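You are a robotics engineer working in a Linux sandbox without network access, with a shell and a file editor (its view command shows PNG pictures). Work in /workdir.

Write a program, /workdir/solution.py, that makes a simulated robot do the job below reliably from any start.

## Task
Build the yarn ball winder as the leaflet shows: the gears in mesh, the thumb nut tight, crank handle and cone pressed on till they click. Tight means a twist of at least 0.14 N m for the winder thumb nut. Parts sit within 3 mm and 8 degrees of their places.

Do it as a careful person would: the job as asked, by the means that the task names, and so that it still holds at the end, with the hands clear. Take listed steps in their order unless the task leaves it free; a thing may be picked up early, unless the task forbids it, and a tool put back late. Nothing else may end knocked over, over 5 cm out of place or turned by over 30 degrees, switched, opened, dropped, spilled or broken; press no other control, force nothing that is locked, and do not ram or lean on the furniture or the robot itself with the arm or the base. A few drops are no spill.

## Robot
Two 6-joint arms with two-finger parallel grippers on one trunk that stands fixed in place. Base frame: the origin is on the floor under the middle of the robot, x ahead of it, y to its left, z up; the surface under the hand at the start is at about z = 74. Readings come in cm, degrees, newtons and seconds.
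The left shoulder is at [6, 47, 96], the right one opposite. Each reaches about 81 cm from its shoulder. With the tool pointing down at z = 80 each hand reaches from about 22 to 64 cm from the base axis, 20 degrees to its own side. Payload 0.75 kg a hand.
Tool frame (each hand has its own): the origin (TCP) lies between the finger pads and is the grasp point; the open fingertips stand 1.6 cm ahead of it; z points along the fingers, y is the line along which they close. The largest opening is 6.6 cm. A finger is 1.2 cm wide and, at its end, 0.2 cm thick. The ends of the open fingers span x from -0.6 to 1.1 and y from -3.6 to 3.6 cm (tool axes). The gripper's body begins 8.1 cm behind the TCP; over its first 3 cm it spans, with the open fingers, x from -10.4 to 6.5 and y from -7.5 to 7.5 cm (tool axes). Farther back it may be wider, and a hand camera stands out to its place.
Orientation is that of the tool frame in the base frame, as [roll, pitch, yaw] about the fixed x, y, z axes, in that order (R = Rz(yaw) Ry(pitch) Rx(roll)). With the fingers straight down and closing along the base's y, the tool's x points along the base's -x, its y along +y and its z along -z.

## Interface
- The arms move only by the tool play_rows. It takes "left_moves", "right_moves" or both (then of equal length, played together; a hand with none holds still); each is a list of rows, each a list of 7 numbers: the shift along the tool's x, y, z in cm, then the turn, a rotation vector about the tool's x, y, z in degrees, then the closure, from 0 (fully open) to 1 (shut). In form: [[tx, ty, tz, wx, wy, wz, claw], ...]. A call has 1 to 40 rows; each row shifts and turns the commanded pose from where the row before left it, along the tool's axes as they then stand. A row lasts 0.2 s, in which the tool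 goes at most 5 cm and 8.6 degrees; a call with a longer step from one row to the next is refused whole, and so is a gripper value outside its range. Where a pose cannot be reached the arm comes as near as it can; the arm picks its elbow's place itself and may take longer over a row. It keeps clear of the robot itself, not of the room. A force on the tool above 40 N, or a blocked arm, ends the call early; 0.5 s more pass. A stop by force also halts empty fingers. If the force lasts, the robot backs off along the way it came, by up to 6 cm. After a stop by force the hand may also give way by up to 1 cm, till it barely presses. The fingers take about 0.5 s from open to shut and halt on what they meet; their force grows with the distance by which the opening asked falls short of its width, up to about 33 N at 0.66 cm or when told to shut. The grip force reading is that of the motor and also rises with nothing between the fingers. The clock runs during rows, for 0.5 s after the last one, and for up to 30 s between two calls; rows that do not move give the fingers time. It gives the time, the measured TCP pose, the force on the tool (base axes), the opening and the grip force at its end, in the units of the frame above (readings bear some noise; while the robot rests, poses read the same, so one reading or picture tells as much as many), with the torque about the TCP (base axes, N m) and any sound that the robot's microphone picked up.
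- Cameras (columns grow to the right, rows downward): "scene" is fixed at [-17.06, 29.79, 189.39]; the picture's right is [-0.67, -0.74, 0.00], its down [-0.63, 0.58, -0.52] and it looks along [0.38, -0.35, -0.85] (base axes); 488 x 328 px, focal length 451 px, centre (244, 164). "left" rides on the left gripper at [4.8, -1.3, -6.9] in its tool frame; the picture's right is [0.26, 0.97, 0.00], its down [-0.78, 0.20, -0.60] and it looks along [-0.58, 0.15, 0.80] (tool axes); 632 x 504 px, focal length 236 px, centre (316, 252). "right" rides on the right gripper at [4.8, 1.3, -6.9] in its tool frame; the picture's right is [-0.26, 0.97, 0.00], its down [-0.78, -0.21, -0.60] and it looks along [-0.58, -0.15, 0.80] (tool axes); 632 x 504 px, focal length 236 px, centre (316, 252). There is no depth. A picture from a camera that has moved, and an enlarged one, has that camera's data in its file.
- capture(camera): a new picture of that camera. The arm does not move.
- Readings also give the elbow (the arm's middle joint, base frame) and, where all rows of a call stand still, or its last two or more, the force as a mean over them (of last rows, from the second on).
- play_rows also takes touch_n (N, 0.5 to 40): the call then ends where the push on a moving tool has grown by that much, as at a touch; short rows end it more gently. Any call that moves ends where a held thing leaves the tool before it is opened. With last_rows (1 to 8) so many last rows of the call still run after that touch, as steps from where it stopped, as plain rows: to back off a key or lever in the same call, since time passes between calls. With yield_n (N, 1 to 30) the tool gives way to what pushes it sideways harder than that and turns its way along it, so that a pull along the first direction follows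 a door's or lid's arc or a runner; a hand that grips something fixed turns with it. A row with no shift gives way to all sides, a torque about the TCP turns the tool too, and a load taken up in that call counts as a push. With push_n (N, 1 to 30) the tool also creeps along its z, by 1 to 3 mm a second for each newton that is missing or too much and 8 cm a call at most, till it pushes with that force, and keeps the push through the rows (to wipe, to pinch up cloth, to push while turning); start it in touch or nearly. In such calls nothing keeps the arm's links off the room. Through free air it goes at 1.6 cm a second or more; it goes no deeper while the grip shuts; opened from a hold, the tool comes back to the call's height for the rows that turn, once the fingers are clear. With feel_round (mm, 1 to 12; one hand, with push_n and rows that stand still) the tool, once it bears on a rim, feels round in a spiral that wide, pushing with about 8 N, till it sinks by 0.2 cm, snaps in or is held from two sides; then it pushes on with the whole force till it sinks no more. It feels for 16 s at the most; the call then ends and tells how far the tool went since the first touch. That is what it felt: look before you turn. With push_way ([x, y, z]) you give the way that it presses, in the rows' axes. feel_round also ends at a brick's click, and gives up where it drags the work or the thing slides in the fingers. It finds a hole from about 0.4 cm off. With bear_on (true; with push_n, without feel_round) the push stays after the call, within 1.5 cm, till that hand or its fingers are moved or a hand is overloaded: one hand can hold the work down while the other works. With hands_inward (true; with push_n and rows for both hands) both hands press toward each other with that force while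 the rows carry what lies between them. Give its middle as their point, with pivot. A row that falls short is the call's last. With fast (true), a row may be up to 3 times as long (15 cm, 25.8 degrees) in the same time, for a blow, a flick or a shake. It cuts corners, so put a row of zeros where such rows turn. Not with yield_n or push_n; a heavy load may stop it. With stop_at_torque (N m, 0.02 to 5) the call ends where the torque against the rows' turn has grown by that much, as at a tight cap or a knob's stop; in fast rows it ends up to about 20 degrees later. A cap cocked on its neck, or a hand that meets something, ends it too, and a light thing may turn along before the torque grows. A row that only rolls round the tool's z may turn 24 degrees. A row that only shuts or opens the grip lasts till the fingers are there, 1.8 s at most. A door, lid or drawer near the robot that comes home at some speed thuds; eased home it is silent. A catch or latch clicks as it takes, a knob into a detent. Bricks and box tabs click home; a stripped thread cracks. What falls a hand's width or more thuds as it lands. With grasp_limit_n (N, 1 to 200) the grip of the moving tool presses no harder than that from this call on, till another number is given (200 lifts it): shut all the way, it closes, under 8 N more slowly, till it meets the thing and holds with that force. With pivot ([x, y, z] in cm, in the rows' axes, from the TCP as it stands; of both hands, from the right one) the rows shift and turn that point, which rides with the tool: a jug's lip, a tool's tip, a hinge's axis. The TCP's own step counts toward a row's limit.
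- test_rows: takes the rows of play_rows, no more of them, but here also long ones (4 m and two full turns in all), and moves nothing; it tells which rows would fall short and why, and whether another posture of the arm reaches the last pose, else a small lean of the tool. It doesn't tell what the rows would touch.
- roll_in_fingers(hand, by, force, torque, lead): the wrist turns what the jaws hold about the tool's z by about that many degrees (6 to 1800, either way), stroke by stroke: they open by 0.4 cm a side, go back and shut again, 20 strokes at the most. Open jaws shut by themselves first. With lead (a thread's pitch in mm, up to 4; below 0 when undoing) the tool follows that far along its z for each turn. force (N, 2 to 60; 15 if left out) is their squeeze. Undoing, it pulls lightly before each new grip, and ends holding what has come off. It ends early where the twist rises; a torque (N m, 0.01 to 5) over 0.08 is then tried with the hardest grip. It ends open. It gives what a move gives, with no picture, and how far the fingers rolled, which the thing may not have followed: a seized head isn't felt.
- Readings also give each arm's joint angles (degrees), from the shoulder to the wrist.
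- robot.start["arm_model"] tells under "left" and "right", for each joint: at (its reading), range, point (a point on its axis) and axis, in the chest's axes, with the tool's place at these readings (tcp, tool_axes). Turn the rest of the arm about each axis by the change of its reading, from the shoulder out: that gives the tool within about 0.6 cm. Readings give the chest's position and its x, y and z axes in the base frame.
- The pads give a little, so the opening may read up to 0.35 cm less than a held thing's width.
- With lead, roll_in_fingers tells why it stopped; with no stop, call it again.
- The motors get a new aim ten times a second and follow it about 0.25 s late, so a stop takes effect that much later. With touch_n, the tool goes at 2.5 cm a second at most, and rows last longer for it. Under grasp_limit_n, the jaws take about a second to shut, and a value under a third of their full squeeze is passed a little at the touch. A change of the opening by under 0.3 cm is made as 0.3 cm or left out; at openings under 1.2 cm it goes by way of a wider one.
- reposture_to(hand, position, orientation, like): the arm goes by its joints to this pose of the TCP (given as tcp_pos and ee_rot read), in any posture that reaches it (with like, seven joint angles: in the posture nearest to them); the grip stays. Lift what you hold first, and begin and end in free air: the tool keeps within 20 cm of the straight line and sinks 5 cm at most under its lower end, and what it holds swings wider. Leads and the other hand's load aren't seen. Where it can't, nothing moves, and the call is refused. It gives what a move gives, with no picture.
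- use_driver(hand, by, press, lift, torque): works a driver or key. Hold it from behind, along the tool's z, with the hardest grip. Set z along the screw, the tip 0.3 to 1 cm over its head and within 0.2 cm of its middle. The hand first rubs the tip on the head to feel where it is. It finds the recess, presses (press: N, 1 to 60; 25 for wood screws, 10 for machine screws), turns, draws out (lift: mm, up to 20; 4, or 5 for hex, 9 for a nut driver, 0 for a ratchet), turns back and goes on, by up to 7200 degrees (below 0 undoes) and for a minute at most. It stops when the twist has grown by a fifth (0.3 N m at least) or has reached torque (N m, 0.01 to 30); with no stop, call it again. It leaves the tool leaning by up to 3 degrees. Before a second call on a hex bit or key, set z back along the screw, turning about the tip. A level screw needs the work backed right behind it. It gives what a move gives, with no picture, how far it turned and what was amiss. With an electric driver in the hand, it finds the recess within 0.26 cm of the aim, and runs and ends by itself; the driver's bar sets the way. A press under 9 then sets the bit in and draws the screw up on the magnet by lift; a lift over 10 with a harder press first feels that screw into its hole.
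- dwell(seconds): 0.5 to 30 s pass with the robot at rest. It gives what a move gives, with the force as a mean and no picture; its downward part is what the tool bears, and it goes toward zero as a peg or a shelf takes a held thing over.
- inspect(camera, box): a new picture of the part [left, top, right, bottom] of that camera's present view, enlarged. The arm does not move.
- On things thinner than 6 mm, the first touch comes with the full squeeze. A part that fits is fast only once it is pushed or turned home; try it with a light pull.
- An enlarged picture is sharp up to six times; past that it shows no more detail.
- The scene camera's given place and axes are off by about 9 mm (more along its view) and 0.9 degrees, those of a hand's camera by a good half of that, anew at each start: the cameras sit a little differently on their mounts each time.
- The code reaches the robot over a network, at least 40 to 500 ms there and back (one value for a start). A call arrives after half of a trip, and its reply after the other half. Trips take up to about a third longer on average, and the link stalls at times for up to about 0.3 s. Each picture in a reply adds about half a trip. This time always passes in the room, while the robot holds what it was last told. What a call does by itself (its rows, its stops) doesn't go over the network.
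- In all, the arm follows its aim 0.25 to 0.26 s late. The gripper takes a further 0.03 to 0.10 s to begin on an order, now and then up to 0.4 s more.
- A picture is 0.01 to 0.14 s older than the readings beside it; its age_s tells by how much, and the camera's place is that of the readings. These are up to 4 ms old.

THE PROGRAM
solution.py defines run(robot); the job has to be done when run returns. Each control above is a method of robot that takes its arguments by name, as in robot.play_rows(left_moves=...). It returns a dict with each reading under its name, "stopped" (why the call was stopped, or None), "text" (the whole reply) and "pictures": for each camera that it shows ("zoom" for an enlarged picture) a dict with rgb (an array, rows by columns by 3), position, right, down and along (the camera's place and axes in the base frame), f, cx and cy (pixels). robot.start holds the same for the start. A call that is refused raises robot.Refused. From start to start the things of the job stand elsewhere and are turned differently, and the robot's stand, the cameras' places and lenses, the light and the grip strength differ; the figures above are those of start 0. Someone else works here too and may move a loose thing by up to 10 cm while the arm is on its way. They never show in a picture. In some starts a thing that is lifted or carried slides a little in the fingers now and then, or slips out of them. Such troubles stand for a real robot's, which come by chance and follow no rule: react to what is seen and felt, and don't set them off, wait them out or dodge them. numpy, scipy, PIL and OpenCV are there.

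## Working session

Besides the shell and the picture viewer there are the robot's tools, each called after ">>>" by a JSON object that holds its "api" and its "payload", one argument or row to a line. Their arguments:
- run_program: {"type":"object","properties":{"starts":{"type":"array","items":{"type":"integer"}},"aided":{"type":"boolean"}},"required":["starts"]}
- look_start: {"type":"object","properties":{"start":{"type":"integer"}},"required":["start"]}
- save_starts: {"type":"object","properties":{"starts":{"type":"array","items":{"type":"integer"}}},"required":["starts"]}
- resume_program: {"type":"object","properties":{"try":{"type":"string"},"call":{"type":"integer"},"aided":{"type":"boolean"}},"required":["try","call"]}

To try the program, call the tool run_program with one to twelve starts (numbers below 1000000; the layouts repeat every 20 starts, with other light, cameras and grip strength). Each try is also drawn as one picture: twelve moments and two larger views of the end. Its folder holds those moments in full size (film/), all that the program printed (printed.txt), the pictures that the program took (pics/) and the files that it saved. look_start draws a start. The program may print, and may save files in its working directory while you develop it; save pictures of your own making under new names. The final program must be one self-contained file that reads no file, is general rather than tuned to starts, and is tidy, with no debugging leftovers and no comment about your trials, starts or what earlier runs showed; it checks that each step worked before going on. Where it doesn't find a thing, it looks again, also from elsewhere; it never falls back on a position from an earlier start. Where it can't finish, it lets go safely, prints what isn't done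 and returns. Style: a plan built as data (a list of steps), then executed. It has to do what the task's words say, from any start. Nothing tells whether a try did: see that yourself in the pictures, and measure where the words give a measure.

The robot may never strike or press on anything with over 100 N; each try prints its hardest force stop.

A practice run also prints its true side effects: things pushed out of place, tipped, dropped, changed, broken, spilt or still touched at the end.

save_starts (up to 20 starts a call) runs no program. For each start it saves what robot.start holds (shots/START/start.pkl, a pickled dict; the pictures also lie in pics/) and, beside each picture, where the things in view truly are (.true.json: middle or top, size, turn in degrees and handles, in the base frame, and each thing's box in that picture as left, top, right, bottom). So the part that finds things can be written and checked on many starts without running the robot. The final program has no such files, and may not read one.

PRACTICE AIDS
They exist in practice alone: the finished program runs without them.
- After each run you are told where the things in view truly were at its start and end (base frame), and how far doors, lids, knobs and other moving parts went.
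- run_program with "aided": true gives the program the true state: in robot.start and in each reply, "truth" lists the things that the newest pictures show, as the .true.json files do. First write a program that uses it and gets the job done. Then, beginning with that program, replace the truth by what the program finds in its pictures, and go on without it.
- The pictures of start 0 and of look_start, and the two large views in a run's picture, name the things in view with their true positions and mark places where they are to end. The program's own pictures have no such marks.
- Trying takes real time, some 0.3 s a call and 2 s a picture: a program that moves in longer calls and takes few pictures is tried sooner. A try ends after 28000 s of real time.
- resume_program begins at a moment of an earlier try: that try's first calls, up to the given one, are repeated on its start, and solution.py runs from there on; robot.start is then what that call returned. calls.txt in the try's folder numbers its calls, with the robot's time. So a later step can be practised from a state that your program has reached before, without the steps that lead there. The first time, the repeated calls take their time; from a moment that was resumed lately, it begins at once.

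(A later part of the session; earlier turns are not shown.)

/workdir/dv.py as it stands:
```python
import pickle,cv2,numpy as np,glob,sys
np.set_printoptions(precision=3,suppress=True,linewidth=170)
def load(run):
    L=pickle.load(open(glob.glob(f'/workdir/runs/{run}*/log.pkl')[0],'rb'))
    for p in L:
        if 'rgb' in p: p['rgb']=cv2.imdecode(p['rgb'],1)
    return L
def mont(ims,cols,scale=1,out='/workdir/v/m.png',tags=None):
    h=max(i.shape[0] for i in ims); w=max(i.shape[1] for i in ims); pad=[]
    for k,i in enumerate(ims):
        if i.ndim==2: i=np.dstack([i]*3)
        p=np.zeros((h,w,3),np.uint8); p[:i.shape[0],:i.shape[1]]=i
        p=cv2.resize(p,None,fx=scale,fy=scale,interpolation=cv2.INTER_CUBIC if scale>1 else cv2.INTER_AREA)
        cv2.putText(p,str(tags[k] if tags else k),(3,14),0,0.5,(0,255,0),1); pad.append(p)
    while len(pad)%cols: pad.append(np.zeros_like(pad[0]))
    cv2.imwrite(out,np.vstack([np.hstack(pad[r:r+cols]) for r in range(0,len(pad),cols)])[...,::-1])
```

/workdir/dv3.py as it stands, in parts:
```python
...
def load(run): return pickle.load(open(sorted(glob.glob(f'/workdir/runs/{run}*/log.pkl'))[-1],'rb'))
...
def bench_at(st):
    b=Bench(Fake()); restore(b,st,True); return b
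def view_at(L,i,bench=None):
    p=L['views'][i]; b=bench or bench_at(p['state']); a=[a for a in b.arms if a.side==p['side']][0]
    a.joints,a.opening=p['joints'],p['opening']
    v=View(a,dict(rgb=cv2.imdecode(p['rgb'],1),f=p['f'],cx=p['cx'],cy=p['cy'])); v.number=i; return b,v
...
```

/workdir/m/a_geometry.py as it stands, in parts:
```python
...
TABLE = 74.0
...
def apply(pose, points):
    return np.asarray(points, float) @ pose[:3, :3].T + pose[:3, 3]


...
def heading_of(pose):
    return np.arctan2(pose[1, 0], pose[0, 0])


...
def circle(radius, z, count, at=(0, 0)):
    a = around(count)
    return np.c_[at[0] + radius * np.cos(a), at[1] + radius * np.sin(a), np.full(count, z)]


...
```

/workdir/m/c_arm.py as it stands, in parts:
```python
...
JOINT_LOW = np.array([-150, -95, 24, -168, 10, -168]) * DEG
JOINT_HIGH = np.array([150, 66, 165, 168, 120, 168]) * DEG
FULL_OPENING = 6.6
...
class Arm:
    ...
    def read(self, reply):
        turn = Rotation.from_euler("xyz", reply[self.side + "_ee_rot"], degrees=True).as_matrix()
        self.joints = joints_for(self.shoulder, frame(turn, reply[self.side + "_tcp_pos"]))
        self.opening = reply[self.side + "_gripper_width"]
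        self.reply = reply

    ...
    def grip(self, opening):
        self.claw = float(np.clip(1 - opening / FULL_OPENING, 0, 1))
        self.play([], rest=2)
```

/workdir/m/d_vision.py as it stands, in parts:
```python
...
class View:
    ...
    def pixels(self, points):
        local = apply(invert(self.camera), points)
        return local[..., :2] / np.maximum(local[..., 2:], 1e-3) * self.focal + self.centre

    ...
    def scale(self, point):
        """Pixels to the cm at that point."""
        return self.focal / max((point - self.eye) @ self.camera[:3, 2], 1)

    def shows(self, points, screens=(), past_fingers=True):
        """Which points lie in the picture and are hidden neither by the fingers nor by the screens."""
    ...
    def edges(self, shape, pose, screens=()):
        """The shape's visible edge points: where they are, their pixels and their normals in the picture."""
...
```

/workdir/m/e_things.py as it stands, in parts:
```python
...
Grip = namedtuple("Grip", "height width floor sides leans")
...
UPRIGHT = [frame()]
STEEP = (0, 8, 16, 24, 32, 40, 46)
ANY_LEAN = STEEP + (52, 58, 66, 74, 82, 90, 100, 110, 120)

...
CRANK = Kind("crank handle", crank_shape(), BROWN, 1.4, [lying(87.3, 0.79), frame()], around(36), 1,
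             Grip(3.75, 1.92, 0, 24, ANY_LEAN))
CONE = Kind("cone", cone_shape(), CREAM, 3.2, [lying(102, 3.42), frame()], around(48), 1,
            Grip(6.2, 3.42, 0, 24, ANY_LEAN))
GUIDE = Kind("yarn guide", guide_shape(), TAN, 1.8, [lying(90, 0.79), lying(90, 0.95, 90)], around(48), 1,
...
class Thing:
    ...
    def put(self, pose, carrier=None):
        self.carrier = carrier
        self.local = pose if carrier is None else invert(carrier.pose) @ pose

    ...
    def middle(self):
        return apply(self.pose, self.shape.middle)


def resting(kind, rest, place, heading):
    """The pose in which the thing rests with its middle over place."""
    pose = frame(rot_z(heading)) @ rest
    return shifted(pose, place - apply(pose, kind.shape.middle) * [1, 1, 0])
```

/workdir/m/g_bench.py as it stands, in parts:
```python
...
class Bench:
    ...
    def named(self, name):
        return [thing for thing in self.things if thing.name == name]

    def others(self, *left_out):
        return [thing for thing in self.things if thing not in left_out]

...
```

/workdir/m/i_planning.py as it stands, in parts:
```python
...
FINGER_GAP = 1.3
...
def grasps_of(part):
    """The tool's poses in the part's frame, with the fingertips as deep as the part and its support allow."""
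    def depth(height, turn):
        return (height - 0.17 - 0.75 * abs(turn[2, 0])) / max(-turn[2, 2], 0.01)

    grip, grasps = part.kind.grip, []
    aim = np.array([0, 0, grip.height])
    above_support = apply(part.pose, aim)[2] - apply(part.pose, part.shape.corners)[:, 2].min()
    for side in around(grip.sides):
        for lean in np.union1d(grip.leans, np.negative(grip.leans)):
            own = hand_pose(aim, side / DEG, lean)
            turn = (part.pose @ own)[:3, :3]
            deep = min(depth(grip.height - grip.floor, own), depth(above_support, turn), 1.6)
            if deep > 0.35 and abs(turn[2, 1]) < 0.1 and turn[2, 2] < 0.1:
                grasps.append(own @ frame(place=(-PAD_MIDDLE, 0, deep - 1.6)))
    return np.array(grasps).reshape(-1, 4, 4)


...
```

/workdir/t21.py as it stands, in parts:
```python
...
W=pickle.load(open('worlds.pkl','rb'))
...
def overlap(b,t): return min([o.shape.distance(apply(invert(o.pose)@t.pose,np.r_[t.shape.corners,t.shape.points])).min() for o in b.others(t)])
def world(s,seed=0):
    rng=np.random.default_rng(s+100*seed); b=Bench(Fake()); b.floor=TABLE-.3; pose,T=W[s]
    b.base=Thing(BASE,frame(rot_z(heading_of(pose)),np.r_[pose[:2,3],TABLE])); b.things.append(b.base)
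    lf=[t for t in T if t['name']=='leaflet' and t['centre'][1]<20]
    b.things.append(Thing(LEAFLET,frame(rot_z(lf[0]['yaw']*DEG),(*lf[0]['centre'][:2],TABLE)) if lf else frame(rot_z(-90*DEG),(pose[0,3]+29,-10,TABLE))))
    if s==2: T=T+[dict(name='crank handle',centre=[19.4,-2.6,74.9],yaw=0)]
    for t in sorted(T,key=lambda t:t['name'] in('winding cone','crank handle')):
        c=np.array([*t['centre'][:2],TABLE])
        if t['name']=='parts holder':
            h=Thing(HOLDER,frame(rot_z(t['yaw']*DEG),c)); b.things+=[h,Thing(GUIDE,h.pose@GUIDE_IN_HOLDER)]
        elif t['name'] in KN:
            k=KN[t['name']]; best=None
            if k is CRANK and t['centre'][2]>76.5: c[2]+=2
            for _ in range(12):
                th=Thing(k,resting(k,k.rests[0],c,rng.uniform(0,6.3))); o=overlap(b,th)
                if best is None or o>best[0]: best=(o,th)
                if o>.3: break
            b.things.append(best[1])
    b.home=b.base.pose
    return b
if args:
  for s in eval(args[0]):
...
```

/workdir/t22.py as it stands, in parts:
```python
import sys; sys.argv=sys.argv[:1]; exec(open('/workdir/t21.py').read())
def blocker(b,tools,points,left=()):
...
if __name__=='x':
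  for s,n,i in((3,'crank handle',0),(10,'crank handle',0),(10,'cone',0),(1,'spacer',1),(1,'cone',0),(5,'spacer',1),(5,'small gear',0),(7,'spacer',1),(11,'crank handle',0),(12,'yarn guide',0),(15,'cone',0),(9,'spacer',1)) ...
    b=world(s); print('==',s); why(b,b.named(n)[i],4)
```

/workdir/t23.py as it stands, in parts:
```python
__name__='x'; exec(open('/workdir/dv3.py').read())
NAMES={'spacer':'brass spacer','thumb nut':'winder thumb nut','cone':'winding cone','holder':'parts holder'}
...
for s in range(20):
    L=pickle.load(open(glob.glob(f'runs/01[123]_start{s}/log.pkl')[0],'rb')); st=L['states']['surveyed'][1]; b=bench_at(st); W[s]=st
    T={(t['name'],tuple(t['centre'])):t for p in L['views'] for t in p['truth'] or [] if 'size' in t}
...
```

View /workdir/v/m.png

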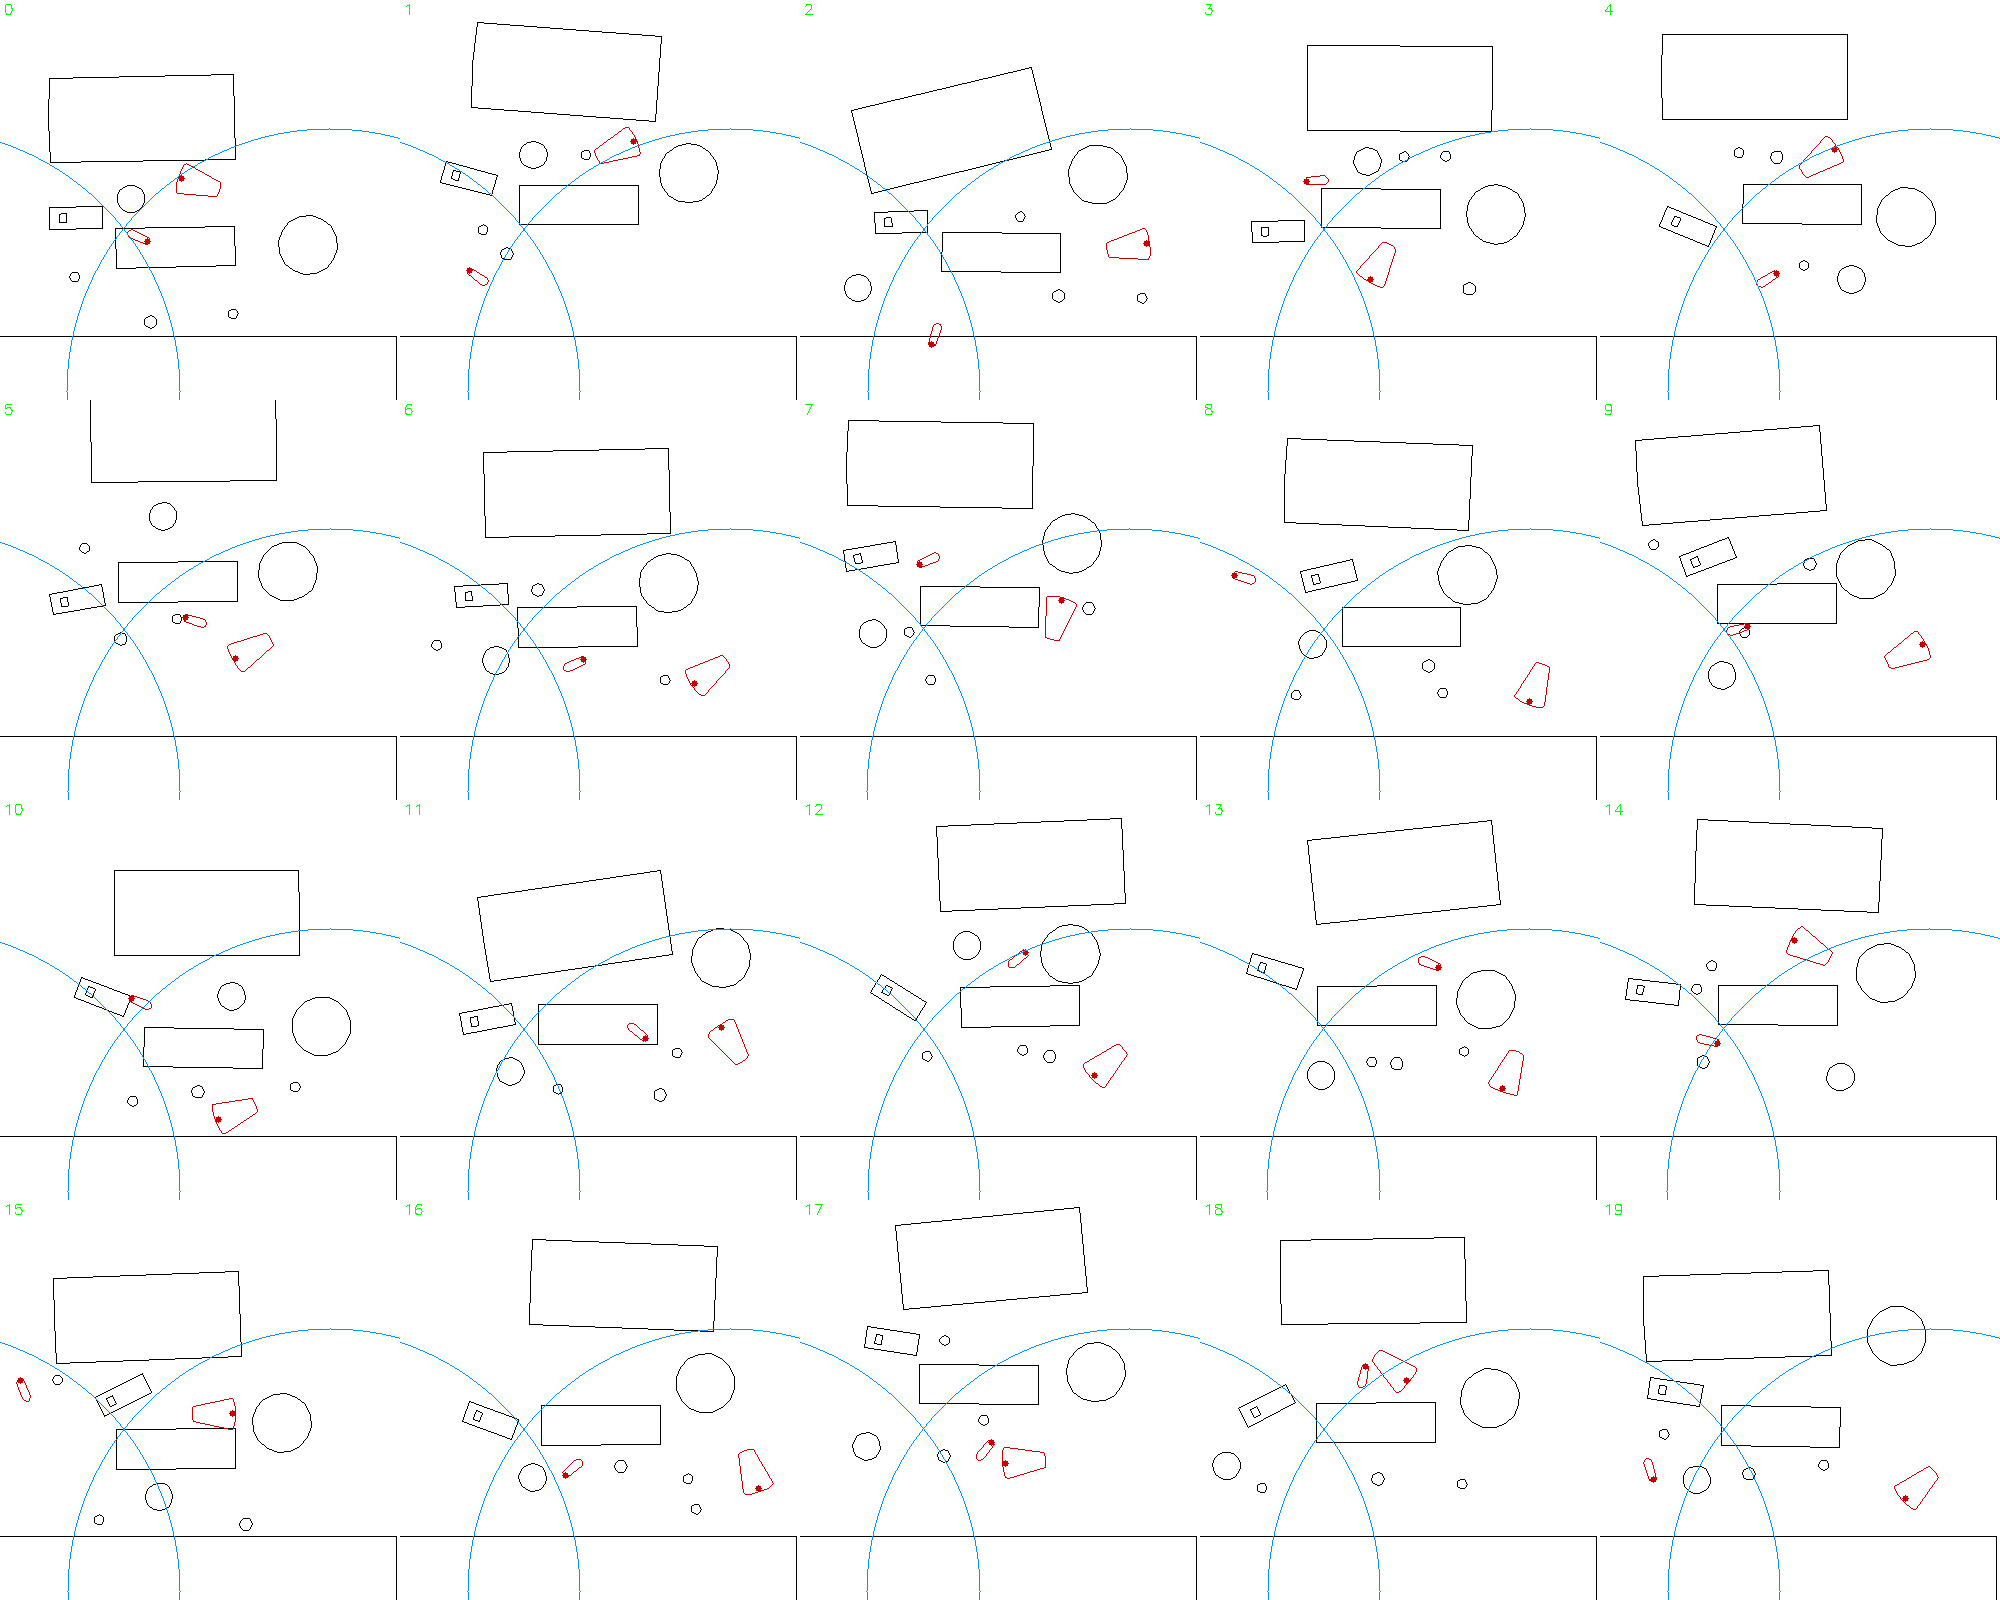

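```bash
cd /workdir && python - <<'E'
p='m/c_arm.py'; s=open(p).read()
s=s.replace("JOINT_HIGH = np.array([150, 66,","JOINT_HIGH = np.array([150, 69,")
open(p,'w').write(s)
p='m/e_things.py'; s=open(p).read()
s=s.replace("STEEP = (0, 8, 16, 24, 32, 40, 46)","STEEP = (0, 8, 16, 24, 32, 40, 46, 52)")
s=s.replace("ANY_LEAN = STEEP + (52, 58, 66, 74, 82, 90, 100, 110, 120)","ANY_LEAN = STEEP + (58, 66, 74, 82, 90, 98, 106, 114, 122, 130, 138)")
s=s.replace("Grip(3.75, 1.92, 0, 24, ANY_LEAN)","Grip(3.75, 1.92, 0, 48, ANY_LEAN)").replace("Grip(6.2, 3.42, 0, 24, ANY_LEAN)","Grip(6.2, 3.42, 0, 36, ANY_LEAN)")
open(p,'w').write(s)
p='m/i_planning.py'; s=open(p).read()
s=s.replace('''        return (height - 0.17 - 0.75 * abs(turn[2, 0])) / max(-turn[2, 2], 0.01)
''','''        corner = abs(turn[2, :2]) @ [0.75, (grip.width + FINGER_GAP) / 2 + 0.3]
        return (height - 0.17 - corner) / max(-turn[2, 2], 0.01)
''')
s=s.replace("if deep > 0.35 and abs(turn[2, 1]) < 0.1 and turn[2, 2] < 0.1:","if deep > 0.4 and turn[2, 2] < 0.1:")
open(p,'w').write(s)
s=open('t21.py').read()
a=s.index("KN={"); e=s.index("if args:")
s=s[:a]+'''def world(s,seed=0):
    b=bench_at(W[s]); cr=b.named(CRANK.name)[0]
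    if s!=9: cr.put(resting(CRANK,CRANK.rests[0],np.r_[cr.middle[:2],TABLE+(2 if cr.middle[2]>76 else 0)],heading_of(cr.pose)))
    return b
'''+s[e:]
open('t21.py','w').write(s)
E
(python t21.py "range(0,20,2)" > /tmp/a.txt 2>&1 &) ; timeout 550 python t21.py "range(1,20,2)"; sleep 15; cat /tmp/a.txt
```

```text
1 spacer:R16/16(1.9) spacer:L8/8^R0/0(0.6) large :R0/0(0.4) small :R32/32^R8/8(0.6) thumb :R0/0(1.2) crank :L29/58^R0/0(0.2) cone:R11/10_R53/52(5.6) yarn g:L24/24(1.9) 26s
3 spacer:R8/8(0.9) spacer:R8/8(1.1) large :R0/0(0.4) small :R16/16(1.4) thumb :R0/0(0.4) crank :FAIL cone:R4/4_R53/52(5.7) yarn g:L24/24(1.8) 12s
5 spacer:R8/8(1.2) spacer:L24/24^R0/0(0.8) large :R0/0(0.5) small :FAIL thumb :R0/0(0.9) crank :FAIL cone:R56/46(4.9) yarn g:L40/40(4.2) 10s
7 spacer:R8/8(0.8) spacer:R16/16(1.4) large :R8/8(0.6) small :L8/8^R0/0(0.6) thumb :R0/0(0.2) crank :FAIL cone:R51/52(5.6) yarn g:L24/24(1.9) 14s
9 clear! spacer:L24/24^R8/8(0.9) spacer:FAIL large :R0/0(0.4) small :R8/8(0.6) thumb :R0/0(0.7) crank :FAIL cone:R56/46(4.9) yarn g:L24/24(2.3) 16s
11 clear spacer:R0/0(0.6) spacer:R0/0(0.6) large :R1/0(0.4) small :R8/8(0.6) thumb :R0/0(0.3) crank :R3/3_R9/82(12.1) cone:R4/4_R57/52(6.1) yarn g:L25/24(1.9) 22s
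13 spacer:R8/8(0.8) spacer:R0/0(0.6) large :R0/0(0.3) small :R8/8(0.6) thumb :R0/0(0.2) crank :R11/11_R41/46^R0/0(0.3) cone:R44/58^R8/8(0.4) yarn g:L24/24(2.0) 19s
15 spacer:R8/8(0.9) spacer:L16/16^R0/0(0.6) large :R0/0(0.3) small :R0/0(0.4) thumb :R8/8^R0/0(0.1) crank :L41/46^R0/0(0.2) cone:FAIL yarn g:L16/16(0.9) 23s
17 spacer:R8/8(1.1) spacer:FAIL large :R0/0(0.5) small :L1/0^R8/8(0.9) thumb :R0/0(0.3) crank :R35/52^R8/8(0.6) cone:R56/46(5.1) yarn g:L40/40(4.4) 24s
19 spacer:R0/0(0.7) spacer:L0/0^R0/0(0.6) large :R8/8(0.7) small :R8/8(0.7) thumb :R0/0(0.1) crank :L41/46^R0/0(0.2) cone:R58/52(6.0) yarn g:L16/16(1.0) 18s
0 clear spacer:R8/8(0.8) spacer:R16/16(1.6) large :R0/0(0.3) small :R16/16(1.2) thumb :R8/8^R0/0(0.1) crank :R41/46^R0/0(0.2) cone:R50/52^R0/0(0.1) yarn g:L8/8(0.4) 20s
2 spacer:R0/0(0.5) spacer:R8/8(0.9) large :R0/0(0.4) small :R24/24(1.9) thumb :R0/0(0.3) crank :FAIL cone:R51/52(5.4) yarn g:L15/16(1.0) 12s
4 spacer:R0/0(0.7) spacer:R32/32^R0/0(0.6) large :R0/0(0.3) small :R0/0(0.5) thumb :R24/24^R0/0(0.1) crank :R41/46^R0/0(0.2) cone:FAIL yarn g:L40/40(4.0) 20s
6 spacer:R0/0(0.8) spacer:L0/0^R0/0(0.6) large :R0/0(0.3) small :R8/8(1.0) thumb :R16/16^R0/0(0.1) crank :R35/52^R0/0(0.2) cone:R58/52(6.1) yarn g:L16/16(0.9) 23s
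8 spacer:R0/0(0.7) spacer:R8/8(0.9) large :R0/0(0.3) small :R8/8(0.7) thumb :R0/0(0.4) crank :L41/46^R0/0(0.2) cone:R36/66^R0/0(0.1) yarn g:L32/32(2.6) 40s
10 spacer:R0/0(0.6) spacer:R8/8(0.7) large :R0/0(0.3) small :R0/0(0.4) thumb :R0/0(0.1) crank :R35/52^R0/0(0.2) cone:R45/58^R0/0(0.1) yarn g:L16/16(1.6) 27s
12 spacer:R0/0(0.6) spacer:R0/0(0.7) large :R0/0(0.5) small :R32/32^R0/0(0.4) thumb :R0/0(0.1) crank :R21/66(7.7) cone:R53/52(5.8) yarn g:FAIL 14s
14 spacer:L16/16^R8/8(0.9) spacer:L32/32^R0/0(0.6) large :R0/0(0.4) small :R8/8(0.7) thumb :R0/0(1.0) crank :L41/46^R0/0(0.2) cone:R45/58^R8/8(0.3) yarn g:L24/24(1.7) 25s
16 spacer:R0/0(0.7) spacer:R8/8(0.9) large :R0/0(0.3) small :R0/0(0.4) thumb :R0/0(0.1) crank :R41/46(5.3) cone:R51/52(6.0) yarn g:L24/24(2.0) 8s
```

```bash
cd /workdir && grep -E "^18|Error" /tmp/a.txt; sed -i 's/^  for s,n,i in(.*/  for s,n,i in eval(CASES):/; s/^import sys; sys.argv=sys.argv\[:1\];/import sys; CASES=sys.argv[1]; sys.argv=sys.argv[:1];/' t22.py && python t22.py "[(2,'crank handle',0),(3,'crank handle',0),(5,'small gear',0),(5,'crank handle',0),(7,'crank handle',0),(9,'crank handle',0),(15,'cone',0),(17,'spacer',0),(17,'spacer',1),(4,'cone',0),(12,'yarn guide',0)]"; python - <<'E'
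__name__='x'; exec(open('/workdir/dv3.py').read())
ims=[]
for run,n in(('012_start9','crank handle'),('012_start2','crank handle'),('012_start3','crank handle'),('012_start5','crank handle'),('012_start10','crank handle'),('013_start15','cone')):
    L=load(run); b=bench_at(L['states']['surveyed'][1]); t=b.named(n)[0]; V=[view_at(L,i,b)[1] for i in range(len(L['views']))]
    V=[v for v in V if v.shows(apply(t.pose,t.shape.corners),b.others(t)).mean()>.7 and not(v.rgb.shape[1]<700 and v.number<14)]
    for v in sorted(V,key=lambda v:-v.scale(t.middle))[:2]:
        u=v.pixels(t.middle); r=v.scale(t.middle)*6; k=200/r
        M=np.array([[k,0,200-k*u[0]],[0,k,200-k*u[1]]]); img=cv2.warpAffine(v.rgb,M,(400,400),flags=cv2.INTER_CUBIC)
        for p in v.edges(t.shape,t.pose)[1]: cv2.circle(img,tuple(((p-.5-u)*k+200).astype(int)),1,(0,255,0),-1)
        ims.append(img)
mont(ims,4,1)
E
```

```text
18 spacer:R0/0(0.8) spacer:R24/24(2.0) large :R0/0(0.3) small :L8/8^R0/0(0.5) thumb :R0/0(0.1) crank :R13/74(9.8) cone:R20/20_R53/52(5.6) yarn g:L16/16(0.9) 12s
== 2
crank handle [18.939 -2.705 74.905] heading 160 grasps 38
  right reachable 34
     [((-1.18, "robot's deck"), 35, 122), ((-1.34, "robot's deck"), 35, 122), ((-1.39, "robot's deck"), 27, 114), ((-1.44, "robot's deck"), 27, 114)]
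  left reachable 34
     [((-1.39, "robot's deck"), 27, 114), ((-1.44, "robot's deck"), 27, 114), ((-1.73, "robot's deck"), 19, 106), ((-1.79, "robot's deck"), 13, 98)]
== 3
crank handle [53.953  1.376 74.905] heading -88 grasps 38
  right reachable 0
     []
  left reachable 0
     []
== 5
small gear [68.572 -9.07  75.972] heading 18 grasps 420
  right reachable 5
     [((0.06, 'base'), 46, 46), ((-0.17, 'base'), 52, 52), ((-0.35, 'base'), 52, 52), ((-1.5, 'base'), 52, 52)]
  left reachable 0
     []
== 5
crank handle [ 44.742 -16.491  74.905] heading -110 grasps 38
  right reachable 34
     [((0.39, 'crank handle'), 8, 90), ((0.39, 'crank handle'), 8, 90), ((0.39, 'crank handle'), 3, 90), ((0.37, 'crank handle'), 8, 90)]
  left reachable 0
     []
== 7
crank handle [58.594 -1.319 74.905] heading -102 grasps 38
  right reachable 2
     [((0.09, 'base'), 41, 46), ((-0.67, 'base'), 41, 46)]
  left reachable 0
     []
== 9
crank handle [42.89  -3.23  75.468] heading -72 grasps 58
  right reachable 26
     [((-0.56, 'base'), 16, 90), ((-0.56, 'base'), 16, 90), ((-0.72, 'base'), 10, 98), ((-0.73, 'base'), 19, 122)]
  left reachable 30
     [((-0.56, 'base'), 16, 90), ((-0.56, 'base'), 16, 90), ((-0.64, 'base'), 38, 66), ((-0.66, 'base'), 46, 58)]
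== 15
cone [ 46.413 -20.43   76.528] heading -91 grasps 264
  right reachable 114
     [((0.26, 'base'), 11, 98), ((0.25, 'base'), 11, 98), ((0.25, 'base'), 10, 106), ((0.24, 'base'), 10, 106)]
  left reachable 0
     []
== 17
spacer [ 44.909 -13.726  74.469] heading 0 grasps 312
  right reachable 225
     [((0.34, 'spacer'), 24, 24), ((0.34, 'spacer'), 24, 24), ((0.34, 'spacer'), 24, 24), ((0.34, 'spacer'), 24, 24)]
  left reachable 5
     [((0.25, 'spacer'), 46, 46), ((0.05, 'thumb nut'), 46, 46), ((-0.18, 'thumb nut'), 46, 46), ((-0.55, 'floor/wall'), 46, 46)]
== 17
spacer [63.063 -4.892 74.508] heading 0 grasps 312
  right reachable 11
     [((0.02, 'base'), 40, 40), ((-0.81, 'base'), 40, 40), ((-0.98, 'base'), 46, 46), ((-0.99, 'base'), 46, 46)]
  left reachable 0
     []
== 4
cone [ 58.595 -21.802  76.581] heading -55 grasps 260
  right reachable 101
     [((0.57, 'cone'), 4, 106), ((0.56, 'cone'), 4, 106), ((0.55, 'cone'), 12, 114), ((0.54, 'cone'), 4, 98)]
  left reachable 0
     []
== 12
yarn guide [51.72   8.169 79.946] heading -122 grasps 100
  right reachable 10
     [((0.53, 'yarn guide'), 66, 66), ((0.53, 'yarn guide'), 66, 66), ((0.52, 'yarn guide'), 52, 52), ((0.52, 'yarn guide'), 52, 52)]
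  left reachable 17
     [((0.72, 'yarn guide'), 66, 66), ((0.72, 'yarn guide'), 58, 58), ((0.72, 'yarn guide'), 58, 58), ((0.72, 'yarn guide'), 52, 52)]
```

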